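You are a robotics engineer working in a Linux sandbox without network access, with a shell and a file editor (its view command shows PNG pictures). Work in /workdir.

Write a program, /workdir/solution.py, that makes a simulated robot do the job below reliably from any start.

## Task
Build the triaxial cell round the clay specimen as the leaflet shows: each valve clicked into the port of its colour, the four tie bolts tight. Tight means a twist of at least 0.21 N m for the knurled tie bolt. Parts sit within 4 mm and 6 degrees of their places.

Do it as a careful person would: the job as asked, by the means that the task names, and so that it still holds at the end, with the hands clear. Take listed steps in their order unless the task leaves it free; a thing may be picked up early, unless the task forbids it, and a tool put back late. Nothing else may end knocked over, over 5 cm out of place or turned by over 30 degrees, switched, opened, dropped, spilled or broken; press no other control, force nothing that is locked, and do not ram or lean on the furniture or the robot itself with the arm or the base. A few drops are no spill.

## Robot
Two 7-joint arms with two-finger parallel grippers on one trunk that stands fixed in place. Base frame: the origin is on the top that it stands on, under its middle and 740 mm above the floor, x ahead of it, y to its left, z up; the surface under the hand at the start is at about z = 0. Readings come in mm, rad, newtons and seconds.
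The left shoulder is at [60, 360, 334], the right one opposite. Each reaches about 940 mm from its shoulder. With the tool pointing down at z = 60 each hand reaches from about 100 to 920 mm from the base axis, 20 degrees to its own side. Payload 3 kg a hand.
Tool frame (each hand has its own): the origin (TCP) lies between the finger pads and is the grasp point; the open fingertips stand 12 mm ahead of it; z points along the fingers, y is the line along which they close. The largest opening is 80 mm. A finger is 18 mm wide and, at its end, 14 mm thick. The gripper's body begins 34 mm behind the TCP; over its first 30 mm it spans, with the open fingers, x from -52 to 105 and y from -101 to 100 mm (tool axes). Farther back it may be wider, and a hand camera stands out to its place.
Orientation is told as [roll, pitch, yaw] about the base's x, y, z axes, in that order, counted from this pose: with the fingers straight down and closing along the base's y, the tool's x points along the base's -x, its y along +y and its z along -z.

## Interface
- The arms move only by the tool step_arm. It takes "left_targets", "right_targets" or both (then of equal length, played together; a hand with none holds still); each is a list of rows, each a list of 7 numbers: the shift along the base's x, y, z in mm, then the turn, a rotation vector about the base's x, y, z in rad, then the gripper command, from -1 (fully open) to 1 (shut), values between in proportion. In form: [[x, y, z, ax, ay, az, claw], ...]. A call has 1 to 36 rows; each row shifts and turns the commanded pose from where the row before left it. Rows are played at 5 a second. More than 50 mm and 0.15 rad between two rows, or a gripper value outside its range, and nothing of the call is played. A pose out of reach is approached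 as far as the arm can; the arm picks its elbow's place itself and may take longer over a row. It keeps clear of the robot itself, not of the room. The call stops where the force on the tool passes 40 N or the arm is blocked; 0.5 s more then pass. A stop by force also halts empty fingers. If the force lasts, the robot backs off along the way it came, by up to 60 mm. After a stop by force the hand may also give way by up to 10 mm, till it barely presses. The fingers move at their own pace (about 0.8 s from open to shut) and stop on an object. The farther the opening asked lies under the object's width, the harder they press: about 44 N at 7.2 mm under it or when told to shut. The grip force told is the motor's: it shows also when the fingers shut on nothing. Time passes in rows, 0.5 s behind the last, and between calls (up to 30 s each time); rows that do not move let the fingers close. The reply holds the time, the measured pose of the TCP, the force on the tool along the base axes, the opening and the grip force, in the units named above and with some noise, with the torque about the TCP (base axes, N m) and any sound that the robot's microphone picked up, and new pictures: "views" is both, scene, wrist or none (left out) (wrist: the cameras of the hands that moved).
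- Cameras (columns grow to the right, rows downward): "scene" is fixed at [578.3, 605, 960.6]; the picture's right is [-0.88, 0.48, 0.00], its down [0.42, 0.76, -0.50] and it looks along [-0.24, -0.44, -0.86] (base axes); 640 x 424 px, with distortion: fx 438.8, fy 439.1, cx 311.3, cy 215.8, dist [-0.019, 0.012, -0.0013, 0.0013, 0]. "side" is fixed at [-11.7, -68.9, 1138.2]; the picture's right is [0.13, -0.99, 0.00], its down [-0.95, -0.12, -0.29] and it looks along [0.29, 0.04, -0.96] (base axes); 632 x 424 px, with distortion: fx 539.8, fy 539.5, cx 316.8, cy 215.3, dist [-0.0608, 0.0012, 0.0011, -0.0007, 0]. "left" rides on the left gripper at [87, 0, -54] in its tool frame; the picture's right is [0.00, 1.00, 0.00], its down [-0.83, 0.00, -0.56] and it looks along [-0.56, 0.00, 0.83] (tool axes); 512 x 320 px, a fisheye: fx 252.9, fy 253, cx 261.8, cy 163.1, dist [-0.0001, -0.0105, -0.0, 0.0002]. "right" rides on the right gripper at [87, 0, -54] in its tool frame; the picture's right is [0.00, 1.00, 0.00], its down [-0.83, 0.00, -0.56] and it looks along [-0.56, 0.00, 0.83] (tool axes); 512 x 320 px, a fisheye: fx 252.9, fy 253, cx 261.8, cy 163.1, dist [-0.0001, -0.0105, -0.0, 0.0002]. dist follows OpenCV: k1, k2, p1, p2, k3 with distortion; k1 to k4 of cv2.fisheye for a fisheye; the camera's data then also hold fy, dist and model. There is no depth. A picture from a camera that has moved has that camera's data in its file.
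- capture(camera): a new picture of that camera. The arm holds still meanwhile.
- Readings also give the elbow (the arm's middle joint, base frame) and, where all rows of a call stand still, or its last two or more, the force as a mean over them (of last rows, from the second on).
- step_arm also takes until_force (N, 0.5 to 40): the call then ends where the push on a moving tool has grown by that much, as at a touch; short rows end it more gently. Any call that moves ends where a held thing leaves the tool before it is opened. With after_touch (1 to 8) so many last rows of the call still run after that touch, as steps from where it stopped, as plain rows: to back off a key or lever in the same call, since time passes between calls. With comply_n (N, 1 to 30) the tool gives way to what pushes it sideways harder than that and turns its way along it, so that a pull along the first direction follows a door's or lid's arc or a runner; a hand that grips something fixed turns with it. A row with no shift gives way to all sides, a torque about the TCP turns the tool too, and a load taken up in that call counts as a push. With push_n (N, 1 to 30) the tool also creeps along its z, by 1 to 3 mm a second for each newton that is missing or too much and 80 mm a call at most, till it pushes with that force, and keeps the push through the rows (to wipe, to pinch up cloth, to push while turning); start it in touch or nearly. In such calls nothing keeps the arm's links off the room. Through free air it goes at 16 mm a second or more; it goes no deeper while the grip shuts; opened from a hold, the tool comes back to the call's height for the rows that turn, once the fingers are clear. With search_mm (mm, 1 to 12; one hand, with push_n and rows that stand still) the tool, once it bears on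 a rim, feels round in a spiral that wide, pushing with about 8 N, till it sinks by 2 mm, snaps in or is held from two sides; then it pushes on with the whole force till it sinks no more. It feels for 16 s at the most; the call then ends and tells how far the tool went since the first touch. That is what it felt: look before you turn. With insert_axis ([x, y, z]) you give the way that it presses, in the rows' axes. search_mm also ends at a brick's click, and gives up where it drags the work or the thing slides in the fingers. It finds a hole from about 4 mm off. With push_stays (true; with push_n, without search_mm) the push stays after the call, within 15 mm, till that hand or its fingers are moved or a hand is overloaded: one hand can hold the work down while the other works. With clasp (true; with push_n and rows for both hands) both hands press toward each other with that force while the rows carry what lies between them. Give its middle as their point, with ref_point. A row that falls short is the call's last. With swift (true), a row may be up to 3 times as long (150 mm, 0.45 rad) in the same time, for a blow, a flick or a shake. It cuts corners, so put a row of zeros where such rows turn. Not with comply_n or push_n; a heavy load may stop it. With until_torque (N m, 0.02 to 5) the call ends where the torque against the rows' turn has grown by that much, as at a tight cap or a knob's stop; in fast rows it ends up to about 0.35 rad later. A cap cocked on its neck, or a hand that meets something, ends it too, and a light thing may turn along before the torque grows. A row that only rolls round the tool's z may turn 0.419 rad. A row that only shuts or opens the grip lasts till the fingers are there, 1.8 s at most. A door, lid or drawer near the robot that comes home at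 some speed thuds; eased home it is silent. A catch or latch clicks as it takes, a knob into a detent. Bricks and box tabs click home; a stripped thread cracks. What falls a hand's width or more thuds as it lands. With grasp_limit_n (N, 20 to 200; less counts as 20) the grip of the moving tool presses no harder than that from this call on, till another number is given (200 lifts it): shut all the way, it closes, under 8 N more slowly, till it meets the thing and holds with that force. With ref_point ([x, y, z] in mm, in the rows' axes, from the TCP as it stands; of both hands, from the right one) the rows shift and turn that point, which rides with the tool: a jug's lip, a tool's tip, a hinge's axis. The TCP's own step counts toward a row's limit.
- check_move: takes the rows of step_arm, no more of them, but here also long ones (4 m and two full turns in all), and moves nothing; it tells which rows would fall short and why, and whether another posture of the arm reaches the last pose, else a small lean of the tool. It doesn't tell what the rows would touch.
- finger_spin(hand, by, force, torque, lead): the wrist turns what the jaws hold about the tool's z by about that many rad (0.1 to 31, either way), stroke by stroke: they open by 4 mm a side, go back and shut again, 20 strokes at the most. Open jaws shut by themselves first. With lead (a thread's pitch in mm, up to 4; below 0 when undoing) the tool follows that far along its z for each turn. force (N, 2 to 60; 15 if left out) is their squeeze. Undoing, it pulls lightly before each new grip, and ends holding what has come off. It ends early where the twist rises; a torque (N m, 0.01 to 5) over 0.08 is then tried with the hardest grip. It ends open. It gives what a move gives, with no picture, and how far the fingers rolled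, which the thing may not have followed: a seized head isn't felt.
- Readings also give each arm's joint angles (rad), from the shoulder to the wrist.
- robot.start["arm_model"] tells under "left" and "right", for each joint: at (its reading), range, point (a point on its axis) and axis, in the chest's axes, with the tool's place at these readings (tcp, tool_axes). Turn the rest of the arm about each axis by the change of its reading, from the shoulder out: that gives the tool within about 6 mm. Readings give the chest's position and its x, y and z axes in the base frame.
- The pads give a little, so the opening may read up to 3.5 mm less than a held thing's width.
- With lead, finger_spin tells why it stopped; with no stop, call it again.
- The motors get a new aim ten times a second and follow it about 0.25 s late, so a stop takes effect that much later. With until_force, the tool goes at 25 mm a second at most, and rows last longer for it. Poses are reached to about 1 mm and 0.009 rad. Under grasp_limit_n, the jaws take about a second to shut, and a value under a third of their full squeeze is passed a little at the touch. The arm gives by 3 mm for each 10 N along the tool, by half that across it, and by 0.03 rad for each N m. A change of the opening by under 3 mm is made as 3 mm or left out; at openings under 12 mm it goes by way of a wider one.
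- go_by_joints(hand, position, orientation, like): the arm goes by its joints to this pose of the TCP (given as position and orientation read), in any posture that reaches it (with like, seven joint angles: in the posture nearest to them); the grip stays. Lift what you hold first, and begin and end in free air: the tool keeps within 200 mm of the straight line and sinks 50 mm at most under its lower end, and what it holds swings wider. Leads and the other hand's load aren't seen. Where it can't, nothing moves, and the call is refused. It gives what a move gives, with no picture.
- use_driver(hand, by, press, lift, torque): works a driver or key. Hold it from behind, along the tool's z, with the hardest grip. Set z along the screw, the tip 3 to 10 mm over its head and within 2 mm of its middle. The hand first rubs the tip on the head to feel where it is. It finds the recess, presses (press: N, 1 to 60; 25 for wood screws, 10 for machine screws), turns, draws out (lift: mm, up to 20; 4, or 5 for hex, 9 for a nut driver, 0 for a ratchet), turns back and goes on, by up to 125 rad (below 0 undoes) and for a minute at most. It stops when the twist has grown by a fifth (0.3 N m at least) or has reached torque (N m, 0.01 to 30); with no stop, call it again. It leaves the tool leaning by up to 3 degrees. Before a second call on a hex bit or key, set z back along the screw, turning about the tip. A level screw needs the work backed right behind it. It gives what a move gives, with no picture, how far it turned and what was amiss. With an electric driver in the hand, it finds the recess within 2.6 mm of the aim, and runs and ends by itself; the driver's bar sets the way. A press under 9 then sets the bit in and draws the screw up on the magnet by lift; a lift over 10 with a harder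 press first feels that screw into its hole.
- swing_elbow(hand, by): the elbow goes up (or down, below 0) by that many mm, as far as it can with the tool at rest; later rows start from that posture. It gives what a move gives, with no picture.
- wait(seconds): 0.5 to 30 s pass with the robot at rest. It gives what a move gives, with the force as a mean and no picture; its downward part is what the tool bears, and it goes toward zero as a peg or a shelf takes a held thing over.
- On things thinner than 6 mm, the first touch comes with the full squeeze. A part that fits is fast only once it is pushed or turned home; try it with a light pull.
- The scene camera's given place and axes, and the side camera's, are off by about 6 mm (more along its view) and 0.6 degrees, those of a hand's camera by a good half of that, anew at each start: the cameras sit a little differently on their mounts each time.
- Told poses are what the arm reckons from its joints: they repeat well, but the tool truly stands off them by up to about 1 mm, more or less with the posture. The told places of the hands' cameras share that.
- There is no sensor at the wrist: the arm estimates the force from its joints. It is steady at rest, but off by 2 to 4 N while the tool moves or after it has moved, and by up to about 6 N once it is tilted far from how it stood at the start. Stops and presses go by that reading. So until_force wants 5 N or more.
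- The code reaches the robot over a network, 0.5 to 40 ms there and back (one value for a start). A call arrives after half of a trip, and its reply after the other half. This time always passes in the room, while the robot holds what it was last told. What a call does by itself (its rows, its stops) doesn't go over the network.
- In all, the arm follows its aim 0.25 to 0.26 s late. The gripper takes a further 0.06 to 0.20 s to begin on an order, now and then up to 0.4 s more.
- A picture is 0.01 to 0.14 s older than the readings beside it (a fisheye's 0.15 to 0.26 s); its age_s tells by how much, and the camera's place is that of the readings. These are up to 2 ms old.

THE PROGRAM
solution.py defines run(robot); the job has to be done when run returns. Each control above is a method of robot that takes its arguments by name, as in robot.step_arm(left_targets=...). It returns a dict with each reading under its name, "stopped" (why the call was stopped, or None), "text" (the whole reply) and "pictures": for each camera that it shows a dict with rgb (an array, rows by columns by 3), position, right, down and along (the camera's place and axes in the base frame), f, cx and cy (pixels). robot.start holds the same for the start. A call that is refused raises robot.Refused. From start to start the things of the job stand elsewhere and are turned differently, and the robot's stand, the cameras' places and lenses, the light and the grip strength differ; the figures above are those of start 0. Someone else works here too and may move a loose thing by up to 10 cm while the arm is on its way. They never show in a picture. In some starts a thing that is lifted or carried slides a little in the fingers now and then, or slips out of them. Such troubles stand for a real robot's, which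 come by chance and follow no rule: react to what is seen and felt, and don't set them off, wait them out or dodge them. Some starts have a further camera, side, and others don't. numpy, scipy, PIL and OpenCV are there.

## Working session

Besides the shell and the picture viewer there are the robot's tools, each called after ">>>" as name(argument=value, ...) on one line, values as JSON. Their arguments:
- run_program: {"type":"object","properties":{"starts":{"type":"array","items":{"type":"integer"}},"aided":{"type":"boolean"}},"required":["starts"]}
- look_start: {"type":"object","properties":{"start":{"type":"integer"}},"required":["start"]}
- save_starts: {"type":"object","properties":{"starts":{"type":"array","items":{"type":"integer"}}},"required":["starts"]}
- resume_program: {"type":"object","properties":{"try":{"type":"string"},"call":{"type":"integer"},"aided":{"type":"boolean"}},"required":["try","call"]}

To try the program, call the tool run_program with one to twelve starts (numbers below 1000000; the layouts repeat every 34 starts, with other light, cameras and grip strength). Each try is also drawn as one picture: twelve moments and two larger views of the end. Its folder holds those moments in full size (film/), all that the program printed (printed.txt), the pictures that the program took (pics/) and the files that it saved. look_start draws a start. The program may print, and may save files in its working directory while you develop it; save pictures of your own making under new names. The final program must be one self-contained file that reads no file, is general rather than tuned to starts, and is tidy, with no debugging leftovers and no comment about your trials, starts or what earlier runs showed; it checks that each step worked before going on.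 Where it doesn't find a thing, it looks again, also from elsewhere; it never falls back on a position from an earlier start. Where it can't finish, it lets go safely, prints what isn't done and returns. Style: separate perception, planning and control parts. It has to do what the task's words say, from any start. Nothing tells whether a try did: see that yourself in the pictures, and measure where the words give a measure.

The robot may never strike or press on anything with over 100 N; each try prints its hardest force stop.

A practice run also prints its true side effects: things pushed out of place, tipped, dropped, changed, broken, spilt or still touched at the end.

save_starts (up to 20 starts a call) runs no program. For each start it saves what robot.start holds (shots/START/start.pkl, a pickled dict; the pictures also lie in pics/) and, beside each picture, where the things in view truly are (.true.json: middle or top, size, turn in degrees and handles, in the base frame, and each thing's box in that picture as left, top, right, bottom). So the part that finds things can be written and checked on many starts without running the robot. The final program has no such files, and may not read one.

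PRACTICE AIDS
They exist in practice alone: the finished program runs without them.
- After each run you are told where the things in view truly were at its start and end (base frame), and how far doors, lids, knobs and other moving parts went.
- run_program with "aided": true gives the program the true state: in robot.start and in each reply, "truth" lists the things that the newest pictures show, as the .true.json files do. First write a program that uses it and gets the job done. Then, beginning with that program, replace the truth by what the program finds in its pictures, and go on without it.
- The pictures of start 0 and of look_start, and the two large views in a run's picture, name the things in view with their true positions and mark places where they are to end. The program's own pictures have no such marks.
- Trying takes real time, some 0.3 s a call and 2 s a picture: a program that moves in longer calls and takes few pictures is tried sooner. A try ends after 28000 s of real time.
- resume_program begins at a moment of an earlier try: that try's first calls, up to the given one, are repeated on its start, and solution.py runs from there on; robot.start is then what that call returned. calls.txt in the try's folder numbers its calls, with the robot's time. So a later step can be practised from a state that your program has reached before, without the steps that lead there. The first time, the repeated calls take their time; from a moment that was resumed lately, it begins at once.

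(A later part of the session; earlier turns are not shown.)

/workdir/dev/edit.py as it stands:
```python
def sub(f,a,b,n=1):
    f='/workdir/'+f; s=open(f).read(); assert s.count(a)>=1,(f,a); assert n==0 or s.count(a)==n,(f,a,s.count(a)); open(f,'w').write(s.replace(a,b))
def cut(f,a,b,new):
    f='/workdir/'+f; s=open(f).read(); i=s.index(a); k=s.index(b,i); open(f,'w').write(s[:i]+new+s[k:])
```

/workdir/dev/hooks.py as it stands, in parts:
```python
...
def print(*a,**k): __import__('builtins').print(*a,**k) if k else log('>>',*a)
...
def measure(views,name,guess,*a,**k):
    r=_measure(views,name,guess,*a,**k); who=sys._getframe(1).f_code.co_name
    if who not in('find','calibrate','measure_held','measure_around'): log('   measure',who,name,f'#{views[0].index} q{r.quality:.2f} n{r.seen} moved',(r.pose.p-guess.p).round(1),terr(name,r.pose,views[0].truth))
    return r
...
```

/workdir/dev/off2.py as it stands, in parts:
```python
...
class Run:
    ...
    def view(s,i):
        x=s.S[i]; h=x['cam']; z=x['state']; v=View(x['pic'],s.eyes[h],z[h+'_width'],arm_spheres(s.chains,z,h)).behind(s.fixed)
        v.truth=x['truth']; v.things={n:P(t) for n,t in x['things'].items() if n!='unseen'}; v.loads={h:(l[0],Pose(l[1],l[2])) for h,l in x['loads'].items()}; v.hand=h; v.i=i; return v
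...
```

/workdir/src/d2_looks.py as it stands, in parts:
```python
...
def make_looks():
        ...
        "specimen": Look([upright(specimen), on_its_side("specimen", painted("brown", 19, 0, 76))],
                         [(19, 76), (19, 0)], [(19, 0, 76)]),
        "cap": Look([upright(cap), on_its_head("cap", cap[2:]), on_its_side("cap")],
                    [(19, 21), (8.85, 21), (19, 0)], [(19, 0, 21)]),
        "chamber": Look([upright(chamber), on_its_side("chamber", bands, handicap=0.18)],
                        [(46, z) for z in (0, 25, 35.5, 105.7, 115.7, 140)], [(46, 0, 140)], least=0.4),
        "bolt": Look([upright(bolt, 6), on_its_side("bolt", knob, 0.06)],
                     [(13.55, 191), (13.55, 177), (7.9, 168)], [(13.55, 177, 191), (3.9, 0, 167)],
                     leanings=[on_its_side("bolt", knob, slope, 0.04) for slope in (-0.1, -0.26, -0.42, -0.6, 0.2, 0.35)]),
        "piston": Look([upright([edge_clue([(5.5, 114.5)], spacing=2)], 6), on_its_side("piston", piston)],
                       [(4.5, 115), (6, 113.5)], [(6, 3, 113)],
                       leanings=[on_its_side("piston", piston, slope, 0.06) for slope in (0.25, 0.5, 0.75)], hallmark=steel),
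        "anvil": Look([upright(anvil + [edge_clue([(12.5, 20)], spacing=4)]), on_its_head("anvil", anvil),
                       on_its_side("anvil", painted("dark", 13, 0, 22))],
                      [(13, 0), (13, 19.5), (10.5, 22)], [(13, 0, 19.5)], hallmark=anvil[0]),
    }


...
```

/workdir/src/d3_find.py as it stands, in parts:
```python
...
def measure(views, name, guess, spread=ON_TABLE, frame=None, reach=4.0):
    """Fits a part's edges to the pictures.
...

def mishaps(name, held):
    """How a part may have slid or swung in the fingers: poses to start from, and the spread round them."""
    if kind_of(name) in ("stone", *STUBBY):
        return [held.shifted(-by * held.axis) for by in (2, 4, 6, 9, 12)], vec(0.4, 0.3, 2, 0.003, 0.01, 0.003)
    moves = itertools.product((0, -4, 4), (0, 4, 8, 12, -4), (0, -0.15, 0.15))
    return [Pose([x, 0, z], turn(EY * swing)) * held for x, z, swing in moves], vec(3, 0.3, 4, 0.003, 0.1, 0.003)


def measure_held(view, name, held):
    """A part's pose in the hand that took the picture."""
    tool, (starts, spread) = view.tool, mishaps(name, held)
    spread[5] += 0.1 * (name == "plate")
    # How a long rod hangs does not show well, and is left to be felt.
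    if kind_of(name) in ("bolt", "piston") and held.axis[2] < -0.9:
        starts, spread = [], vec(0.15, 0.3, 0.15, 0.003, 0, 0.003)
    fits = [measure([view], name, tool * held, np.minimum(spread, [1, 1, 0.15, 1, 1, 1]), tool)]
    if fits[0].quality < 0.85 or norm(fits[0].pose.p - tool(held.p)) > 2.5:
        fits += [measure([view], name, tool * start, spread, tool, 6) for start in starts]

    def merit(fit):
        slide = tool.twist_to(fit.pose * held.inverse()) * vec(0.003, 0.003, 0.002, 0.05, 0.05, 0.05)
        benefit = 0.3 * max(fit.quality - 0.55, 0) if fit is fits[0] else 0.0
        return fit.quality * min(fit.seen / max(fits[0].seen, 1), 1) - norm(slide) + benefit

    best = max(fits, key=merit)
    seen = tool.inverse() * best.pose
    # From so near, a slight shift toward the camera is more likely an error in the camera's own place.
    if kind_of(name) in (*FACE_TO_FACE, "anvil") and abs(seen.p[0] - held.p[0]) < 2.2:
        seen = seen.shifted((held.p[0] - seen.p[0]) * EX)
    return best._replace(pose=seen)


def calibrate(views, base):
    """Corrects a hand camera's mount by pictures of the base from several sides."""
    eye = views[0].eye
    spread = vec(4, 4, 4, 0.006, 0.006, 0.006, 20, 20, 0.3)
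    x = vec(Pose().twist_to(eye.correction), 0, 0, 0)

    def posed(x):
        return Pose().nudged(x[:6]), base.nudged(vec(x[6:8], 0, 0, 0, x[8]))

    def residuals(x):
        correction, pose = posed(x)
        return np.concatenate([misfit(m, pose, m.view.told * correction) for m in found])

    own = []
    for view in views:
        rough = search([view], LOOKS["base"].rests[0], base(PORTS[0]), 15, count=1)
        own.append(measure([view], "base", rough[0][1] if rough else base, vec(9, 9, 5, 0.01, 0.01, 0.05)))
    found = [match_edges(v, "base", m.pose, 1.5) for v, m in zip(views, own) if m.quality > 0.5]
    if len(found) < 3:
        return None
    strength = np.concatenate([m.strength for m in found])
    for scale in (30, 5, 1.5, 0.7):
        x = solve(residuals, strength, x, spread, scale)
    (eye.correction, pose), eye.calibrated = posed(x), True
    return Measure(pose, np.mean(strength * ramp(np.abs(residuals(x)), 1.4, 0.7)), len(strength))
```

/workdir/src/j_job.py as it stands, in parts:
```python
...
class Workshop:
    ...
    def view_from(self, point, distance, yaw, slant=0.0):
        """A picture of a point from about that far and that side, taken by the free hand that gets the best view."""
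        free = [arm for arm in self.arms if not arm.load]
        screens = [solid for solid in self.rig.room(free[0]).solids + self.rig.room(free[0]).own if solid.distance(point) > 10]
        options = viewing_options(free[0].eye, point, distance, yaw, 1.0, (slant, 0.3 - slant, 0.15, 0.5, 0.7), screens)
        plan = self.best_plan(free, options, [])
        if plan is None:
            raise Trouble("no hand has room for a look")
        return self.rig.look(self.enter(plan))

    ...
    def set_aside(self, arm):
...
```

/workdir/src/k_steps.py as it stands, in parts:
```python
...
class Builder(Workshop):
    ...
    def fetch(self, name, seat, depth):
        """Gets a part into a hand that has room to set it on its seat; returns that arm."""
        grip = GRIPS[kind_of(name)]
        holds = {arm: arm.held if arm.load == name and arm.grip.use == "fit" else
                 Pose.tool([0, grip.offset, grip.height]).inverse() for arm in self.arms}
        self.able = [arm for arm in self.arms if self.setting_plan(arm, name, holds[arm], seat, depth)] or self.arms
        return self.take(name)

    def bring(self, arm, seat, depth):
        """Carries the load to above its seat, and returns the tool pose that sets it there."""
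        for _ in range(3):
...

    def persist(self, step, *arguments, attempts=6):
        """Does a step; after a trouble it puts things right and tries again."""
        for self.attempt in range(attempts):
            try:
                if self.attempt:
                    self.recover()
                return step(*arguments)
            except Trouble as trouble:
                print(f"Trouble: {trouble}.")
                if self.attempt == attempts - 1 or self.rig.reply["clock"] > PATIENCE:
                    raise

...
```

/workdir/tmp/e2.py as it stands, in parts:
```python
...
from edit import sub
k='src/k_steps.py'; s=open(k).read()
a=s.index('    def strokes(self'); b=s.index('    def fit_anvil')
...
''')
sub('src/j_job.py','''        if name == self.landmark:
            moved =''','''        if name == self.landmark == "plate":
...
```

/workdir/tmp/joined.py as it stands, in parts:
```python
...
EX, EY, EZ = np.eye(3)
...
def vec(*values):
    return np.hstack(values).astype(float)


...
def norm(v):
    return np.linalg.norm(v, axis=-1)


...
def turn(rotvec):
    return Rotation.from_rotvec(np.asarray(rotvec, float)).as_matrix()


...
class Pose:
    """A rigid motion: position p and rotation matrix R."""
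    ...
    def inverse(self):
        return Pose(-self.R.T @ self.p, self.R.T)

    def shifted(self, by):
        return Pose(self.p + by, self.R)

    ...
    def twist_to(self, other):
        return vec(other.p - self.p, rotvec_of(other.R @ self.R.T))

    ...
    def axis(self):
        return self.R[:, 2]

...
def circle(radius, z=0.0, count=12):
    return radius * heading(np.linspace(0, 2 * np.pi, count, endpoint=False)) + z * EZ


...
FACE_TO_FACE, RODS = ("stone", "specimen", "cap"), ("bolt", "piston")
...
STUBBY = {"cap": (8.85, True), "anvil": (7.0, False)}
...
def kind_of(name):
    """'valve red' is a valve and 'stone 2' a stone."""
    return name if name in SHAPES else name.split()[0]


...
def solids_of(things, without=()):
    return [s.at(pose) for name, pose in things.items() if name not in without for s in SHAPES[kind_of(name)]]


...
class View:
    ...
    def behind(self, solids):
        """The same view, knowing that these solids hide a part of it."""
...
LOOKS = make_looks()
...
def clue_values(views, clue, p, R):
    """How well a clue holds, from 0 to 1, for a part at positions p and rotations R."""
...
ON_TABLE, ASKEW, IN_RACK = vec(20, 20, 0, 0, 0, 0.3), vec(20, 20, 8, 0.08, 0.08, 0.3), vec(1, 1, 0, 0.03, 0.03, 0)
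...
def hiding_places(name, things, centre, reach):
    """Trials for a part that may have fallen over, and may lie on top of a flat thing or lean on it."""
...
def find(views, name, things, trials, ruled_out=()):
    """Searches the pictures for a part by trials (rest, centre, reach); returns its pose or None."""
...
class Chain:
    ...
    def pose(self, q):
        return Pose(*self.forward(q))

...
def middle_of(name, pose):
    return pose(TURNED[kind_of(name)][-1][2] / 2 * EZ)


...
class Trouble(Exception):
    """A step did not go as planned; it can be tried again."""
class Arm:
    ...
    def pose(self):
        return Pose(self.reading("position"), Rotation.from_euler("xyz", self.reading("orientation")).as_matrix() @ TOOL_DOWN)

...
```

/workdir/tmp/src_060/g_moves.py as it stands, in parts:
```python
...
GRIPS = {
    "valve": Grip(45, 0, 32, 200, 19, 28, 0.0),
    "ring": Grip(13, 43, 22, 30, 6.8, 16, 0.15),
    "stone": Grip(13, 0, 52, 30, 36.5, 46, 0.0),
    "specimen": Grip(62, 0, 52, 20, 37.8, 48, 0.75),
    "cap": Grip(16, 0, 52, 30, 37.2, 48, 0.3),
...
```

```bash
cd /workdir; cat > tmp/e.py <<'EOF'
import sys; sys.path.insert(0,'/workdir/dev')
from edit import *
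sub('src/d2_looks.py','hallmark=anvil[0]','hallmark=("steel", anvil[0][1])')
sub('src/d2_looks.py','''(-0.1, -0.26, -0.42, -0.6, 0.2, 0.35)]),''','''(-0.1, -0.26, -0.42, -0.6, 0.2, 0.35)],
                     hallmark=("yellow", circle(6, 184, 6))),''')
# swung rods
cut('src/d3_find.py','def mishaps','def calibrate','''def mishaps(name, held):
    """How a part may have slid or swung in the fingers: poses to start from, and the spread round them."""
    if kind_of(name) in ("stone", *STUBBY):
        return [held.shifted(-by * held.axis) for by in (2, 4, 6, 9, 12)], vec(0.4, 0.3, 2, 0.003, 0.01, 0.003)
    moves = itertools.product((0, -4, 4), (0, 4, 8, 12, -4), (0, -0.15, 0.15))
    return [Pose([x, 0, z], turn(EY * swing)) * held for x, z, swing in moves], vec(3, 0.3, 4, 0.003, 0.1, 0.003)


def measure_hanging(view, name, held):
    """A long rod's pose in the hand.  Only a wide swing shows well; the rest is left to be felt."""
    tool, spread = view.tool, vec(0.15, 0.3, 0.15, 0.003, 0, 0.003)
    best = measure([view], name, tool * held, spread, tool)
    if best.quality < 0.5:
        swings = [measure([view], name, tool * Pose(slide * EZ, turn(EY * swing)) * held, spread + vec(0, 0, 2, 0, 0.03, 0), tool, 6)
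                  for slide, swing in itertools.product((0, 5), np.linspace(-0.32, 0.32, 9))]
        best = max([best] + [fit for fit in swings if fit.quality > 0.55], key=lambda fit: fit.quality)
    return best._replace(pose=tool.inverse() * best.pose)


def measure_held(view, name, held):
    """A part's pose in the hand that took the picture."""
    if kind_of(name) in RODS and held.axis[2] < -0.9:
        return measure_hanging(view, name, held)
    tool, (starts, spread) = view.tool, mishaps(name, held)
    spread[5] += 0.1 * (name == "plate")
    fits = [measure([view], name, tool * held, np.minimum(spread, [1, 1, 0.15, 1, 1, 1]), tool)]
    if fits[0].quality < 0.85 or norm(fits[0].pose.p - tool(held.p)) > 2.5:
        fits += [measure([view], name, tool * start, spread, tool, 6) for start in starts]

    def merit(fit):
        slide = tool.twist_to(fit.pose * held.inverse()) * vec(0.003, 0.003, 0.002, 0.05, 0.05, 0.05)
        benefit = 0.3 * max(fit.quality - 0.55, 0) if fit is fits[0] else 0.0
        return fit.quality * min(fit.seen / max(fits[0].seen, 1), 1) - norm(slide) + benefit

    best = max(fits, key=merit)
    seen = tool.inverse() * best.pose
    # From so near, a slight shift toward the camera is more likely an error in the camera's own place.
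    if kind_of(name) in (*FACE_TO_FACE, "anvil") and abs(seen.p[0] - held.p[0]) < 2.2:
        seen = seen.shifted((held.p[0] - seen.p[0]) * EX)
    return best._replace(pose=seen)


''')
EOF
python3 tmp/e.py; ./build.sh; sed -i "s/'measure_held','measure_around')/'measure_held','measure_hanging','measure_around')/" dev/hooks.py
grep -h "measure confirmed bolt" runs/0[45]*/log.txt runs/060*/log.txt | wc -l; grep "measure confirmed bolt" runs/05[3-9]*/log.txt runs/060*/log.txt | awk '{k=$1 $7 $6; if(k!=p) print; p=k}' | cut -c1-170 | head -20
sed -e 's/if kind_of(n) in(.bolt.,.piston.) and held.axis\[2\]<-0.9: continue/if not(kind_of(n) in RODS and held.axis[2]<-0.9): continue/' dev/t_held.py > dev/t_held2.py; cd dev; (python3 t_held2.py '060*' > ../tmp/h2.txt &  python3 t_held.py '060*'; wait; cat ../tmp/h2.txt)
```

```text
2894 solution.py
38
runs/059_start28/log.txt:[ 264.3]    measure confirmed bolt 2 #32 q0.68 n422 moved [0. 0. 0.] err [  18.6 -128.4  -67.4] tilt 104.4/0
runs/059_start31/log.txt:[ 276.8]    measure confirmed bolt 2 #32 q0.66 n420 moved [-0.  0.  0.] err [-0.4 12.3 -2.6] tilt 103.6/104
runs/059_start31/log.txt:[ 363.4]    measure confirmed bolt 2 #39 q0.64 n420 moved [0. 0. 0.] err [-0.8 11.8 -2.4] tilt 103.2/104
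runs/059_start31/log.txt:[ 484.3]    measure confirmed bolt 2 #50 q0.61 n396 moved [-0. -0.  0.] err [-3.5 -2.7  0.7] tilt 86.6/87
runs/059_start31/log.txt:[ 600.6]    measure confirmed bolt 2 #61 q0.71 n400 moved [0. 0. 0.] err [  2.4 -12.6  -0.8] tilt 104.9/104
runs/059_start31/log.txt:[2469.0]    measure confirmed bolt 3 #220 q0.82 n378 moved [-0. -0.  0.] err [  99.1 -109.3  -74.1] tilt 99.1/0
runs/059_start31/log.txt:[2586.4]    measure confirmed bolt 3 #231 q0.59 n406 moved [-0.  -0.1  0. ] err [  47.4 -131.6  -92.3] tilt 86.6/0
runs/059_start31/log.txt:[2586.4]    measure confirmed bolt 3 #231 q0.61 n406 moved [0.1 0.1 1.5] err [  47.5 -131.5  -91.4] tilt 86.9/0
runs/059_start32/log.txt:[ 295.6]    measure confirmed bolt 2 #32 q0.68 n343 moved [ 0. -0.  0.] err [  2.6   2.9 -10.8] tilt 96.9/104
runs/059_start32/log.txt:[ 431.9]    measure confirmed bolt 2 #43 q0.64 n406 moved [-0.  0.  0.] err [ 0.4 -1.2  0.7] tilt 86.6/87
runs/059_start32/log.txt:[ 567.3]    measure confirmed bolt 2 #55 q0.66 n362 moved [-0.  0.  0.] err [-2.2 -0.9 -5.5] tilt 99.9/105
runs/059_start33/log.txt:[ 300.6]    measure confirmed bolt 2 #32 q0.69 n219 moved [-0.1  0.1  0. ] err [  2.6  -7.5 -18.5] tilt 100.2/112
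runs/060_start35/log.txt:[1230.3]    measure confirmed bolt 2 #97 q0.46 n172 moved [-0.1 -0.1  0. ] err [ 26.5 301.7 -56.1] tilt 76.1/0
runs/060_start35/log.txt:[1230.3]    measure confirmed bolt 2 #97 q0.42 n175 moved [-1.5 -1.1  3.9] err [ 25.9 301.2 -54.5] tilt 77.5/0
runs/060_start35/log.txt:[1230.3]    measure confirmed bolt 2 #97 q0.53 n194 moved [-4.8 -0.1  0. ] err [110.8 202.1 -92.3] tilt 86.6/2
runs/060_start35/log.txt:[1230.3]    measure confirmed bolt 2 #97 q0.50 n305 moved [-6.9 -0.7 14.8] err [109.7 201.4 -84.4] tilt 90.7/2
runs/060_start66/log.txt:[1327.2]    measure confirmed bolt 3 #102 q0.57 n290 moved [-0. -0.  0.] err [ 96.4 -24.3  -0.5] tilt 0.0/0
runs/060_start66/log.txt:[1327.2]    measure confirmed bolt 3 #102 q0.74 n290 moved [-0.  -3.6 -0.1] err [ 96.5 -25.5  -0.6] tilt 1.4/0
runs/060_start66/log.txt:[1327.2]    measure confirmed bolt 3 #102 q0.57 n290 moved [-0.4 -1.1  0. ] err [ 96.4 -24.2  -0.5] tilt 0.0/0
runs/060_start66/log.txt:[1327.2]    measure confirmed bolt 3 #102 q0.73 n291 moved [-0.5 -4.8 -0.3] err [ 96.5 -25.6  -0.8] tilt 1.4/0
/060_start41 30 valve blue old 2.2 5.8 q0.75 n54 new 2.2 5.8 q0.75 n54 prior [0.6 0. ]
/060_start41 38 valve yellow old 3.9 1.7 q0.69 n76 new 0.6 0.4 q0.95 n78 prior [3.9 0.9]
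/060_start41 39 valve yellow old 3.2 1.9 q0.71 n76 new 1.0 0.4 q0.93 n79 prior [3.2 1.9]
/060_start41 51 valve green old 2.4 0.3 q0.82 n66 new 1.2 0.7 q0.95 n69 prior [2.4 0.7]
/060_start41 56 valve red old 1.6 4.4 q0.65 n55 new 1.3 0.6 q0.77 n51 prior [3.6 0. ]
/060_start41 58 valve red old 2.9 6.4 q0.82 n56 new 2.9 6.4 q0.82 n56 prior [3.  6.4]
/060_start42 44 valve yellow old 2.2 1.3 q0.80 n80 new 0.6 0.2 q0.92 n80 prior [2.4 0.2]
/060_start42 116 anvil old 2.5 2.4 q0.69 n67 new 1.4 1.0 q0.55 n70 prior [2.4 1. ]
/060_start42 117 anvil old 1.8 1.0 q0.81 n70 new 2.9 2.7 q0.63 n67 prior [2.8 2.7]
/060_start48 32 valve green old 2.5 2.6 q0.73 n74 new 1.2 1.7 q0.86 n69 prior [2.4 0. ]
/060_start48 33 valve green old 2.8 1.2 q0.74 n69 new 1.4 0.6 q0.82 n70 prior [2.7 1.6]
/060_start66 58 valve yellow old 2.4 0.7 q0.76 n62 new 1.1 1.5 q0.85 n67 prior [2.3 0.3]
/060_start66 139 anvil old 9.0 4.2 q0.61 n76 new 0.6 0.2 q0.80 n69 prior [3.5 0. ]
/060_start66 140 anvil old 7.8 4.1 q0.62 n75 new 3.1 11.9 q0.54 n73 prior [ 3.1 11.9]
/060_start66 141 anvil old 14.9 1.6 q0.58 n84 new 7.5 3.9 q0.53 n76 prior [7.5 3.9]
/060_start66 142 anvil old 15.7 4.2 q0.65 n92 new 14.2 4.8 q0.44 n89 prior [14.3  4.8]
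/060_start66 143 anvil old 16.3 3.4 q0.56 n91 new 15.4 3.8 q0.56 n92 prior [15.2  3.8]
/060_start74 32 valve yellow old 2.4 0.5 q0.81 n69 new 0.4 0.7 q0.96 n69 prior [2.3 0.7]
valve 162 [1.05 0.67 0.97 0.61] [3.9 6.4 2.9 6.4]
ring 18 [0.86 0.43 0.9  0.45] [1.8 0.8 1.8 0.8]
stone 36 [0.8  0.54 0.81 0.43] [1.8 2.1 1.8 1.6]
specimen 20 [ 0.96 21.17  0.96 21.17] [  1.7 179.2   1.7 179.2]
cap 18 [0.79 0.64 0.8  0.44] [1.2 1.8 1.2 1.2]
chamber 18 [ 0.8  20.22  0.8  20.22] [  1.2 179.8   1.2 179.8]
plate 18 [0.8  0.36 0.8  0.36] [1.3 0.7 1.3 0.7]
anvil 15 [5.15 2.06 3.54 2.31] [16.3  4.2 15.4 11.9]
/060_start35 91 bolt 1 old 372.9 0.2 q0.79 n116 new 372.9 0.2 q0.79 n116 prior [372.8   0.2]
/060_start35 92 bolt 1 old 358.5 0.3 q0.84 n116 new 358.5 0.3 q0.84 n116 prior [358.5   0.3]
/060_start41 101 bolt 1 old 509.2 0.3 q0.69 n116 new 509.2 0.3 q0.69 n116 prior [508.8   0.2]
/060_start41 102 bolt 1 old 498.3 0.2 q0.70 n116 new 498.3 0.2 q0.70 n116 prior [498.3   0.3]
/060_start41 104 bolt 2 old 480.4 0.3 q0.88 n118 new 480.4 0.3 q0.88 n118 prior [479.8   0.1]
/060_start41 105 bolt 2 old 468.0 0.2 q0.87 n118 new 468.0 0.2 q0.87 n118 prior [468.    0.2]
/060_start42 89 bolt 3 old 219.6 0.2 q0.92 n118 new 219.6 0.2 q0.92 n118 prior [219.6   0.2]
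/060_start42 90 bolt 3 old 194.9 0.1 q0.92 n118 new 194.9 0.1 q0.92 n118 prior [194.9   0.2]
/060_start42 92 bolt 4 old 219.8 0.1 q0.88 n117 new 219.8 0.1 q0.88 n117 prior [219.8   0.1]
/060_start42 93 bolt 4 old 195.7 0.4 q0.93 n117 new 195.7 0.4 q0.93 n117 prior [195.7   0.4]
/060_start48 94 bolt 1 old 513.9 0.2 q0.80 n116 new 513.9 0.2 q0.80 n116 prior [513.9   0.1]
/060_start48 95 bolt 1 old 503.2 0.3 q0.86 n117 new 503.2 0.3 q0.86 n117 prior [503.1   0.2]
/060_start48 100 bolt 3 old 219.5 0.2 q0.69 n118 new 219.5 0.2 q0.69 n118 prior [219.6   0.2]
/060_start48 101 bolt 3 old 195.9 0.1 q0.81 n118 new 195.9 0.1 q0.81 n118 prior [196.1   0.2]
/060_start62 85 bolt 1 old 483.6 0.1 q0.72 n118 new 483.6 0.1 q0.72 n118 prior [483.8   0.1]
/060_start62 86 bolt 1 old 473.8 0.7 q0.74 n118 new 473.8 0.7 q0.74 n118 prior [473.8   0.8]
/060_start62 94 bolt 4 old 219.7 0.5 q0.83 n117 new 219.7 0.5 q0.83 n117 prior [219.7   0.3]
/060_start62 95 bolt 4 old 195.1 0.5 q0.81 n117 new 195.1 0.5 q0.81 n117 prior [195.1   0.4]
/060_start62 111 piston old 2.9 1.9 q0.82 n82 new 2.9 1.9 q0.82 n82 prior [3.  1.9]
/060_start66 93 bolt 1 old 399.1 0.2 q0.88 n118 new 399.1 0.2 q0.88 n118 prior [398.9   0.1]
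/060_start66 94 bolt 1 old 384.3 0.2 q0.90 n118 new 384.3 0.2 q0.90 n118 prior [384.3   0.2]
/060_start66 106 bolt 3 old 218.5 0.3 q0.79 n117 new 218.5 0.3 q0.79 n117 prior [218.5   0.2]
/060_start66 107 bolt 3 old 194.3 0.0 q0.81 n117 new 194.3 0.0 q0.81 n117 prior [194.3   0. ]
/060_start67 91 bolt 3 old 219.5 0.1 q0.69 n117 new 219.5 0.1 q0.69 n117 prior [219.3   0.2]
/060_start67 92 bolt 3 old 195.6 0.2 q0.73 n117 new 195.6 0.2 q0.73 n117 prior [195.5   0.2]
/060_start67 94 bolt 4 old 219.7 0.2 q0.90 n118 new 219.7 0.2 q0.90 n118 prior [219.7   0.1]
/060_start67 95 bolt 4 old 194.5 0.3 q0.90 n118 new 194.5 0.3 q0.90 n118 prior [194.5   0.3]
/060_start73 114 bolt 1 old 7.9 5.8 q0.32 n121 new 7.9 5.8 q0.32 n121 prior [8.2 5.8]
/060_start73 115 bolt 1 old 8.4 5.8 q0.32 n120 new 8.4 5.8 q0.32 n120 prior [8.5 5.8]
/060_start73 116 bolt 1 old 8.0 5.7 q0.35 n121 new 8.0 5.7 q0.35 n121 prior [7.9 5.7]
/060_start73 117 bolt 1 old 26.0 16.8 q0.22 n120 new 2.8 1.9 q0.68 n114 prior [26.  16.9]
/060_start73 118 bolt 1 old 25.5 16.6 q0.19 n120 new 2.0 1.3 q0.73 n113 prior [25.5 16.6]
/060_start73 119 bolt 1 old 25.0 16.8 q0.23 n120 new 2.1 0.7 q0.77 n113 prior [25.  16.9]
/060_start73 120 bolt 1 old 25.4 16.9 q0.16 n120 new 2.2 1.2 q0.73 n114 prior [25.4 16.9]
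/060_start73 121 bolt 1 old 25.6 16.8 q0.16 n120 new 3.3 2.0 q0.77 n113 prior [25.6 16.9]
/060_start73 122 bolt 1 old 25.2 16.6 q0.25 n120 new 2.3 1.3 q0.73 n113 prior [25.1 16.6]
/060_start73 123 bolt 1 old 24.9 15.8 q0.21 n120 new 1.8 1.5 q0.75 n113 prior [24.9 15.9]
/060_start73 124 bolt 1 old 25.0 16.6 q0.16 n120 new 2.5 1.1 q0.78 n113 prior [25.  16.7]
/060_start74 88 bolt 1 old 420.9 0.3 q0.83 n118 new 420.9 0.3 q0.83 n118 prior [421.1   0.3]
/060_start74 89 bolt 1 old 406.7 0.3 q0.89 n118 new 406.7 0.3 q0.89 n118 prior [406.6   0.3]
/060_start74 94 bolt 3 old 218.5 0.3 q0.85 n117 new 218.5 0.3 q0.85 n117 prior [218.5   0.3]
/060_start74 95 bolt 3 old 194.3 0.2 q0.83 n117 new 194.3 0.2 q0.83 n117 prior [194.3   0.2]
bolt 71 [138.64   2.34 136.06   0.62] [513.9  16.9 513.9   5.8]
piston 24 [1.47 0.52 1.47 0.52] [2.9 1.9 2.9 1.9]
```

```bash
cd /workdir/dev; cat > t_fix.py <<'EOF'
from off2 import *
r=Run('060_start73')
for i in(114,115):
    v=r.view(i); n,held=v.loads[v.hand]; tool=v.tool; spread=vec(0.15, 0.3, 0.15, 0.003, 0, 0.003)
    print(held.p,held.axis,[(tool.inverse()(vec(t['centre'])),t['tilt']) for t in v.truth if t['name'].startswith('knur')][:1],held(95.5*EZ))
    for slide in(0,5):
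      print([(round(f.quality,2),np.round((tool.inverse()*f.pose).axis[0],2),np.round((tool.inverse()*f.pose).p[2])) for f in [measure([v], n, tool * Pose(slide * EZ, turn(EY * swing)) * held, spread + vec(0, 0, 2, 0, 0.03, 0), tool, 6) for swing in np.linspace(-0.32, 0.32, 9)]])
    print([(round(f.quality,2),np.round((tool.inverse()*f.pose).axis[:2],2),np.round((tool.inverse()*f.pose).p)) for f in [measure([v], n, tool * Pose(0 * EZ, turn(EY * swing)) * held, vec(2, 1, 2, 0.02, 0.03, 0), tool, 9) for swing in np.linspace(-0.32, 0.32, 9)]])
for pat,idx in(('060_start35',(97,98,99)),('059_start31',(32,33,34)),('059_start31',(50,51,52)),('059_start32',(32,33,34)),('059_start32',(43,44,45)),('059_start33',(32,33,34)),('060_start66',(102,103,104))):
    r=Run(pat); V=[r.view(i) for i in idx]; th=dict(V[0].things); n='bolt 3' if '66' in pat else 'bolt 2'; g=th.pop(n); V=[v.behind(solids_of(th)) for v in V]
    p=find(V,n,th,hiding_places(n,th,middle_of(n,g),115))
    for q in([p,g] if p else [g]):
        f=measure(V,n,q,ASKEW,reach=6); print(pat,f.pose.p,round(f.quality,2),clue_values(V,LOOKS['bolt'].hallmark,f.pose.p[None],f.pose.R[None]).round(2))
EOF
python3 t_fix.py 2>&1 | sed 's/np.float64//g; s/array//g'
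```

```text
[ 27.46  -0.16 181.84] [-0.15  0.   -0.99] [(([ 6.46, -4.63, 86.74]), 6)] [13.25 -0.03 87.41]
[((0.4), (0.14), (183.0)), ((0.39), (0.05), (184.0)), ((0.48), (-0.01), (184.0)), ((0.47), (-0.04), (183.0)), ((0.37), (-0.11), (182.0)), ((0.33), (-0.23), (181.0)), ((0.35), (-0.31), (177.0)), ((0.28), (-0.38), (170.0)), ((0.25), (-0.45), (165.0))]
[((0.41), (0.17), (185.0)), ((0.3), (0.08), (187.0)), ((0.38), (0.0), (188.0)), ((0.36), (-0.08), (188.0)), ((0.31), (-0.15), (187.0)), ((0.31), (-0.24), (182.0)), ((0.34), (-0.32), (179.0)), ((0.35), (-0.41), (174.0)), ((0.36), (-0.47), (167.0))]
[((0.64), ([0.21, 0.01]), ([-39.,  -3., 181.])), ((0.53), ([0.13, 0.01]), ([-24.,  -3., 184.])), ((0.43), ([0.01, 0.  ]), ([ -3.,  -1., 184.])), ((0.5), ([-0.05,  0.01]), ([ 10.,  -2., 183.])), ((0.45), ([-0.1 ,  0.01]), ([ 22.,  -2., 181.])), ((0.36), ([-0.22,  0.02]), ([ 42.,  -4., 180.])), ((0.35), ([-0.29,  0.03]), ([ 55.,  -4., 178.])), ((0.28), ([-0.37, -0.01]), ([ 71.,   0., 173.])), ((0.24), ([-0.45, -0.01]), ([ 84.,   2., 166.]))]
[ 27.48  -1.01 181.87] [-0.15  0.   -0.99] [(([ 6.24, -5.36, 87.19]), 6)] [13.27 -0.61 87.43]
[((0.52), (0.17), (182.0)), ((0.41), (0.07), (184.0)), ((0.49), (-0.0), (184.0)), ((0.5), (-0.04), (183.0)), ((0.41), (-0.09), (182.0)), ((0.38), (-0.23), (181.0)), ((0.39), (-0.29), (178.0)), ((0.25), (-0.37), (170.0)), ((0.21), (-0.46), (164.0))]
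[((0.54), (0.18), (184.0)), ((0.34), (0.08), (187.0)), ((0.38), (0.01), (188.0)), ((0.33), (-0.08), (188.0)), ((0.32), (-0.15), (188.0)), ((0.34), (-0.23), (185.0)), ((0.36), (-0.29), (180.0)), ((0.26), (-0.39), (175.0)), ((0.3), (-0.47), (168.0))]
[((0.69), ([0.24, 0.02]), ([-43.,  -4., 180.])), ((0.41), ([0.1 , 0.03]), ([-20.,  -6., 184.])), ((0.48), ([-0.,  0.]), ([  0.,  -1., 184.])), ((0.42), ([-0.05,  0.  ]), ([ 10.,  -2., 183.])), ((0.34), ([-0.09,  0.01]), ([ 19.,  -3., 181.])), ((0.23), ([-0.21,  0.  ]), ([ 40.,  -2., 180.])), ((0.3), ([-0.29, -0.  ]), ([ 56.,  -1., 178.])), ((0.28), ([-0.36,  0.  ]), ([ 69.,  -2., 174.])), ((0.27), ([-0.46,  0.01]), ([ 84.,  -3., 164.]))]
060_start35 [617.25  74.97 122.47] 0.72 [0.]
060_start35 [524.89 146.72  18.77] 0.5 [0.]
059_start31 [ 412.64 -292.92   56.82] 0.7 [0.51]
059_start31 [ 411.43 -317.29   16.39] 0.42 [0.89]
059_start31 [ 380.44 -345.45    3.51] 0.67 [0.99]
059_start31 [ 391.48 -354.3     5.38] 0.61 [0.11]
059_start32 [ 444.88 -229.52   59.89] 0.62 [0.7]
059_start32 [ 461.69 -224.63   45.32] 0.61 [0.88]
059_start32 [ 496.97 -477.45    7.38] 0.67 [0.99]
059_start32 [ 496.95 -477.42    7.41] 0.67 [0.99]
059_start33 [ 181.29 -254.02   84.09] 0.59 [0.69]
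059_start33 [ 169.81 -278.65   27.44] 0.53 [0.84]
060_start66 [ 506.41 -225.81    5.68] 0.73 [1.]
060_start66 [ 506.42 -225.87    5.69] 0.73 [1.]
```

```bash
cd /workdir; cat > tmp/e.py <<'EOF'
import sys; sys.path.insert(0,'/workdir/dev')
from edit import *
sub('src/d3_find.py','if fit.quality > 0.55], key','if fit.quality > 0.62], key')
sub('src/d2_looks.py','circle(6, 184, 6)','circle(4, 184, 6)')
sub('src/j_job.py','''            if plan is None:
                raise Trouble(f"no hand has room at the {name}")''','''            if plan is None:
                self.lost[name] = planned
                raise Trouble(f"no hand has room at the {name}")''')
sub('src/k_steps.py','''        """Gets a part into a hand that has room to set it on its seat; returns that arm."""
        grip = GRIPS[kind_of(name)]
''','''        """Gets a part into a hand that has room to set it on its seat; returns that arm.

        A hold that has failed again and again is given up for a new one.
        """
        for arm in self.arms:
            if arm.load == name and self.attempt % 3 == 2:
                self.set_aside(arm)
        grip = GRIPS[kind_of(name)]
''')
sub('src/k_steps.py','attempts=6','attempts=8')
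EOF
python3 tmp/e.py; ./build.sh; sed -n 1,260p src/g_moves.py; cat dev/t_10.py
```

```text
2901 solution.py
# ============================================================================
# Planning: where a hand may go to look, to grasp and to put down
# ============================================================================

YAWS = np.radians(np.arange(-180, 180, 15))
FINE_YAWS = np.radians(np.arange(-180, 180, 10))
SURVEY_POINTS = [(470, 60), (130, 110), (250, 260), (480, 290), (480, 540), (230, 550)]
# Postures in which an arm points away from the table, with its broad shoulder turned either way.
PARKING = np.array([[-0.5, -0.48, -0.5, 2.24, -0.23, 1.33, 0.1], [-1.9, -0.16, 0.0, 2.05, 0.0, 1.25, 0.0]])
# How far a hand can tilt either way with its fingertips on the table.
LOW_TILTS = (-0.45, 0.8)


def standing(cost, pose):
    return Option(cost, [pose, pose], None)


def parking_posture(chain, now, point):
    """The posture that leaves the other hand most room above a point; of two that leave enough, the nearer."""
    links = chain.spheres(PARKING, np.zeros((0, 4)))[:, chain.link_of == 0]
    room = np.minimum(norm((links - point)[..., :2]).min(-1), 175)
    return PARKING[np.argmax(room - norm(PARKING - now))]


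def viewing_options(eye, point, distance, yaw, insist, slants=(0.0, 0.15, 0.3), screens=()):
    """Tool poses that aim the hand's camera at a point and past the screens, best of all at the first slant."""
    options = []
    for turned, slant, farther in itertools.product(YAWS[::2], slants, (0, 50, 120)):
        R = Pose.tool(point, yaw + turned, 0.6 - slant).R
        tool = Pose(point - R @ eye.mount([0, 0, distance + farther]), R)
        options.append(standing(3 * abs(slant - slants[0]) + insist * abs(turned) + farther / 200, tool))
    sights = np.array([option.way[0](eye.mount.p) for option in options]) - point
    hidden = sum((solid.first_hit(point, sights, 8.0) < 1 for solid in screens), np.zeros(len(options))) > 0
    return [option._replace(cost=option.cost + 8 * blind, note=OPEN_HAND) for option, blind in zip(options, hidden)]


def hovering_options(point, height, yaw):
    """Upright tool poses straight above a point, near that height and yaw."""
    return [standing(4 * abs(turned) + higher / 30, Pose.tool(vec(point[:2], height + higher), yaw + turned))
            for turned in (0, 0.3, -0.3, 0.6, -0.6) for higher in (0, 30, 60, 100, 150)]


# height and offset place the TCP on the part; width is what the jaws then read.
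# A grip serves to "fit" the part, to "pass" it to the other hand, or only to "shift" it on the table.
Grip = namedtuple("Grip", "height offset opening force width release lean use", defaults=[0.0, "fit"])
GRIPS = {
    "valve": Grip(45, 0, 32, 200, 19, 28, 0.0),
    "ring": Grip(13, 43, 22, 30, 6.8, 16, 0.15),
    "stone": Grip(13, 0, 52, 30, 36.5, 46, 0.0),
    "specimen": Grip(62, 0, 52, 20, 37.8, 48, 0.75),
    "cap": Grip(16, 0, 52, 30, 37.2, 48, 0.3),
    "chamber": Grip(134, 43, 22, 200, 7, 16, 0.3),
    "plate": Grip(35, 0, 48, 200, 32, 44, 0.3),
    "bolt": Grip(184, 0, 42, 200, 27.5, 38, 0.3),
    "piston": Grip(106, 0, 28, 200, 12, 22, 0.3),
    "anvil": Grip(16, 0, 40, 30, 25.6, 36, 0.45),
}
# A long part that lies or stands on its head is held low, so that the other hand can take its top.
LOW_GRIPS = {
    "valve": Grip(19, 0, 28, 200, 15, 28, use="pass"),
    "specimen": Grip(32, 0, 52, 20, 37.8, 48, use="pass"),
    "bolt": Grip(125, 0, 22, 200, 7.5, 20, use="pass"),
    "piston": Grip(58, 0, 26, 200, 11.5, 24, use="pass"),
}
OPEN_HAND = Grip(0, 0, 80, 0, None, 80)
# How far from its low grip a lying rod may also be taken.
ROD_SHIFTS = {"bolt": (0, 25, -25, -50, -75), "piston": (0, 18, -18, -33)}
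# The shifts, tilts and leans with which a long part that lies in a tight corner may be taken.
AWKWARD_GRASPS = {
    "bolt": ((0, 30, -30, -60, -85), (0, 0.35, -0.35, 0.7), (0, 0.1, -0.1, 0.22, -0.22)),
    "piston": ((0, 25, -25, 42, -42), (0, 0.35, -0.35, 0.7), (0, 0.07, -0.07, 0.12, -0.12)),
    "specimen": ((6, 30, -18), (0, 0.35, -0.35, -0.6, 0.7, 0.95), (0, 0.18, -0.18, 0.35, -0.35)),
}
HOVER = 60.0
FINGERTIP = 12.0


def from_above(cost, tool, lift=HOVER, note=None):
    return Option(cost, [tool, tool.shifted(lift * EZ)], note)


def tip_depth(tool, opening=0.0):
    """How far below the TCP the fingertips' lowest corner is."""
    return np.abs(tool.R[2]) @ vec(9, opening / 2 + 14, FINGERTIP)


def off_the_table(tool, level=0.0, opening=0.0):
    """The pose drawn back along the fingers until their tips clear the table, or another level."""
    return tool.shifted(max(level + tip_depth(tool, opening) + 1.5 - tool.p[2], 0) * tool.axis / tool.axis[2])


def level_of(name, pose):
    """The height of a part's lowest point."""
    solids = solids_of({name: pose})
    return min(s.pose.p[2] - np.abs(s.pose.R[2]) @ s.half - s.rounding * norm(s.pose.R[2, :2]) for s in solids)


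def grasps(name, pose):
    """The ways to grasp a part, whether it stands, lies or stands on its head."""
    kind, upness = kind_of(name), pose.axis[2]
    if upness > 0.8:
        in_cell = kind == "bolt" and pose.p[2] > DECK / 2
        return upright_grasps(pose, GRIPS[kind], 190 if in_cell else HOVER + 15)
    if kind in STUBBY:
        return tipping_grasps(kind, pose)
    if kind not in LOW_GRIPS:
        return []
    if upness < -0.8:
        return upright_grasps(pose, LOW_GRIPS[kind]._replace(height=LOW_GRIPS[kind].height - 4))
    return lying_grasps(kind, pose, bearing(pose.axis), LOW_GRIPS[kind])


def lying_grasps(kind, pose, yaw, low_grip, shifts=None, tilts=(0, 0.15, -0.15, 0.3, -0.3), leans=(0,)):
    """Grasps across a lying part, with the hand tilted along it and leaning round it."""
    slope = 0.15 * np.trunc(pose.axis[2] / dot(pose.axis, heading(yaw)) / 0.2)
    level, options = level_of(kind, pose), []
    for shift, askew, tilt, lean in itertools.product(shifts or ROD_SHIFTS.get(kind, (0,)), (0, 0.2, -0.2), tilts, leans):
        grip = low_grip._replace(height=low_grip.height + shift)
        R = turn(lean * pose.axis) @ Pose.tool(pose.p, yaw + askew, tilt - slope).R
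        point = pose(grip.height * EZ)
        tool = off_the_table(Pose(point + 5 * turn(lean * pose.axis) @ EZ, R), level, grip.opening)
        if not lean or dot(point - tool.p, tool.axis) < FINGERTIP - 1.5:
            options.append(from_above(abs(shift) / 20 + 5 * abs(askew) + 10 * abs(tilt) + 8 * abs(lean), tool, note=grip))
    return options


def righting_tilt(held):
    """The tilt in which a hand on the table holds its load most nearly upright."""
    return np.clip(np.arctan2(held.axis[0], -held.axis[2]), *LOW_TILTS)


def tipping_grasps(kind, pose):
    """Grasps of a short part, best of all those from which it can be turned farthest towards upright."""
    grip = GRIPS[kind]._replace(height=TURNED[kind][0][2] / 2, use="shift")
    level = level_of(kind, pose)
    yaws = YAWS if pose.axis[2] < -0.8 else bearing(pose.axis) + vec(0, np.pi)
    options = []
    for yaw, tilt in itertools.product(yaws, np.linspace(*LOW_TILTS, 8)):
        tool = off_the_table(backed_off(Pose.tool(middle_of(kind, pose), yaw, tilt), 4), level)
        gain = abs(righting_tilt(tool.inverse() * pose) - tilt)
        options.append(from_above(8 * (np.ptp(LOW_TILTS) - gain), tool, note=grip))
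    return options


def upright_grasps(pose, grip, lift=HOVER + 15):
    tilts = np.arange(-5, 6) * 0.15
    lean = turn_onto(EZ, pose.axis * np.sign(pose.axis[2]))
    options = []
    for yaw, tilt, offset in itertools.product(YAWS, tilts[np.abs(tilts) < grip.lean + 0.01], sorted({grip.offset, -grip.offset})):
        R = lean @ Pose.tool(pose.p, yaw, tilt).R
        tool = off_the_table(Pose(pose(grip.height * EZ) + offset * R[:, 1], R))
        options.append(from_above(8 * abs(tilt), tool, lift, grip))
    return options


def footprint(name, pose):
    """Points round a turned part as it is seen from above."""
    sections = TURNED[kind_of(name)]
    if abs(pose.axis[2]) > 0.8:
        return pose.p + circle(max(sections)[0], 0, 48)
    rim = [np.linspace([0, -r, z], [0, r, z], 21) for r, *ends in sections for z in ends]
    rim += [np.linspace([0, s * r, a], [0, s * r, b], 21) for r, a, b in sections for s in (1, -1)]
    return np.vstack(rim) @ [np.zeros(3), np.cross(EZ, pose.axis), pose.axis] + pose.p


def middle_of(name, pose):
    return pose(TURNED[kind_of(name)][-1][2] / 2 * EZ)


def end_for_end(name, pose):
    return pose * Pose(TURNED[kind_of(name)][-1][2] * EZ, turn(EY * np.pi))


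def pinches(name, pose):
    """Any grasps of a part that will do for taking it out of a tight corner."""
    kind, options = kind_of(name), grasps(name, pose)
    if kind == "valve" and abs(pose.axis[2]) < 0.8:
        options += lying_pinches(name, pose)
    elif kind in LOW_GRIPS and abs(pose.axis[2]) < 0.8:
        grip = LOW_GRIPS[kind]._replace(opening=LOW_GRIPS[kind].width + 8, release=LOW_GRIPS[kind].width + 10, use="shift")
        for way in (1, -1):
            options += lying_grasps(kind, pose, bearing(way * pose.axis), grip, *AWKWARD_GRASPS[kind])
    elif kind in ("stone", "specimen", *STUBBY) and pose.axis[2] > 0.8:
        touched = pose((TURNED[kind][0][2] - (12 if kind == "specimen" else 3.5)) * EZ)
        for yaw, tilt in itertools.product(YAWS, (-0.3, -0.45, -0.6, -0.75, 0.7, 0.85, 1.0)):
            tool = off_the_table(backed_off(Pose.tool(touched, yaw, tilt), 6))
            options.append(from_above(6 * abs(tilt), tool, HOVER, GRIPS[kind]._replace(use="shift")))
    return options


def lying_pinches(name, pose):
    """Grasps from side to side or from end to end, wherever the pads find faces that lie opposite each other."""
    rim, centre, level = footprint(name, pose), middle_of(name, pose), level_of(name, pose)
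    options = []
    for askew in FINE_YAWS:
        yaw = bearing(pose.axis) + askew
        ahead, aside = heading(yaw), heading(yaw + np.pi / 2)
        x, y = (rim - centre) @ ahead, (rim - centre) @ aside
        for middle in np.arange(x.min() + 2, x.max(), 2.0):
            pad, swept = np.abs(x - middle) < 8, np.abs(x - middle) < 11
            low, high = y[swept].min(), y[swept].max()
            first, second = x[pad & (y < y[pad].min() + 0.6)], x[pad & (y > y[pad].max() - 0.6)]
            skew = max(first.min() - second.max(), second.min() - first.max(), 0) / np.ptp(y[pad])
            if (skew < 0.35 and np.ptp(y[pad]) > 40) or (abs(wrap(askew, np.pi)) < 0.55 and np.ptp(y[pad]) > 14):
                point = centre + middle * ahead + (low + high) / 2 * aside
                opening = 6 * np.ceil((high - low + 5) / 6)
                grip = Grip(dot(point - pose.p, pose.axis), 0, opening, 30, None, opening + 3, use="shift")
                cost = 5 * abs(wrap(askew, np.pi / 2)) + abs(middle - 2.5 * np.cos(askew)) / 8
                options += [from_above(cost + 6 * abs(tilt), off_the_table(Pose.tool(point, yaw, tilt), level), HOVER, grip)
                            for tilt in (0, 0.3, -0.3, -0.47, 0.7, 0.85)]
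    return options


def tightness(room, spots, radius):
    """How hard it would be to grasp a low part of that radius at each of some spots on the table."""
    tilts = (0.0, *LOW_TILTS)
    carried = np.vstack([room.chain.hand, finger_spheres(2 * radius + 12)])
    R = np.array([Pose.tool(EZ, yaw, tilt).R for yaw in YAWS[::2] for tilt in tilts])
    cost = np.minimum(crowding(ease(room.tool_gaps(spots[:, None] + 16 * EZ, R, carried), carried[:, 3])), 20)
    return np.sort(cost + 6 * np.abs(np.tile(tilts, len(R) // 3)))[:, :6].mean(1)


def finger_placings(name, pose, opening):
    """Tool poses in which a face of one finger stands beside a low part.

    Each comes with its cost, the way that it faces and the point where it is to touch.
    """
    centre = middle_of(name, pose) * [1, 1, 0]
    rim = footprint(name, pose) - centre
    heights = (7, 13 if kind_of(name) == "valve" else 19) if name != "piston" else (4,)
    for facing, side, tilt in itertools.product(range(len(FINE_YAWS)), (1, -1), np.arange(-4, 7) * 0.14):
        way, along = heading(FINE_YAWS[facing] + vec(0, np.pi / 2))
        x, y = rim @ along, rim @ way
        for height in heights:
            tool = off_the_table(backed_off(Pose.tool(centre + height * EZ, bearing(side * along), tilt), 8))
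            tool = tool.shifted(along * dot(centre - tool(vec(0, 0, 8)), along))
            for off, face in itertools.product(np.ptp(x) * vec(0, 0.25, -0.25), (opening / 2, -opening / 2 - 14)):
                touch = off * along + y[np.abs(x - off) < 13].min() * way
                cost = 10 * abs(off) / np.ptp(x) + 3 * abs(tilt) + height / 12
                yield cost, facing, touch, tool.shifted(touch + (face - 3) * way)


def shoves(room, name, pose, count=1200):
    """Ways to push a low part along the table with one finger of the open hand, to where there is more room."""
    kind = kind_of(name)
    if not (kind in STUBBY or kind in LOW_GRIPS and abs(pose.axis[2]) < 0.8) or level_of(name, pose) > 5:
        return []
    grip, distances = OPEN_HAND, vec(30, 50, 75)
    carried = np.vstack([room.chain.hand, finger_spheres(grip.opening)])
    shifts = (heading(FINE_YAWS)[:, None] * distances[:, None]).reshape(-1, 3)
    middle, length = middle_of(name, pose), TURNED[kind][-1][2]
    ends, solids = middle * [1, 1, 0] + shifts, room.solids + room.own
    gaps = room.gaps(ends + 12 * EZ, 14, solids)
    if length > 60:
        gaps = np.minimum(gaps, room.gaps(pose(grid(0, 0, (0, length))) + shifts[:, None], 0, solids).min(1))
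    free = np.minimum.accumulate(gaps.reshape(-1, 3), 1).ravel() > 0
    outcome = np.where(free, tightness(room, ends, 12) + norm(shifts) / 60, np.inf)
    asides = np.cross(EZ, unit(shifts))
    breadths = np.ptp(footprint(name, pose) @ asides.T, axis=0)
    placings = list(finger_placings(name, pose, grip.opening))
from t_mc import *
T=L[10]; n='anvil'; S=scene(T,n); j.things.clear(); j.things.update(S); pose=j.things[n]=T[n]
def opts(name,pose,leans):
    kind=name; options=[]
    touched = pose((TURNED[kind][0][2] - 3.5) * EZ)
    for yaw,tilt,lean in itertools.product(FINE_YAWS,(0,0.3,-0.3, -0.45, -0.6, -0.75,0.5, 0.7, 0.85, 1.0),leans):
        t=Pose.tool(touched,yaw,tilt); t=Pose(t.p,turn(lean*heading(yaw))@t.R)
        tool=off_the_table(backed_off(t,6),0,GRIPS[kind].opening)
        options.append(from_above(6*abs(tilt)+15*abs(lean),tool,HOVER,GRIPS[kind]._replace(use='shift')))
    return options
for leans in((0.1,-0.1),(0.2,-0.2),(0.3,-0.3),(0.45,-0.45)):
    p=j.best_plan(j.arms,opts(n,pose,leans),[n])
    print(leans,p and (p.cost,p.hand,p.option.way[0].p,p.option.way[0].R.round(2)))
arm=j.arms[1]; room=j.rig.room(arm,[n],PARKING[0]); print(arm.chain.hand.round())
O=opts(n,pose,(0,0.1,-0.1,0.2,-0.2,0.3,-0.3,0.45,-0.45)); car=arm.carried(36,False)
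p,R=map(np.array,zip(*((o.way[0].p,o.way[0].R) for o in O))); g=room.tool_gaps(p,R,car); e=ease(g,car[:,3])
from t_fit import blockers
for i in np.argsort(-e)[:10]:
    t=O[i].way[0]; w=(g[i]*np.interp(car[:,3],[5,12,25,45],[3.5,1.5,1.3,0.6])).argmin()
    print(round(e[i],1),t.p.round(),'axis',t.axis.round(2),'y',t.R[:,1].round(2),'worst',car[w].round(),t(car[w,:3]).round(),g[i,w].round(1),[len(j.plans(a,[O[i]],[n],36,False,PARKING[0])) for a in j.arms])
```

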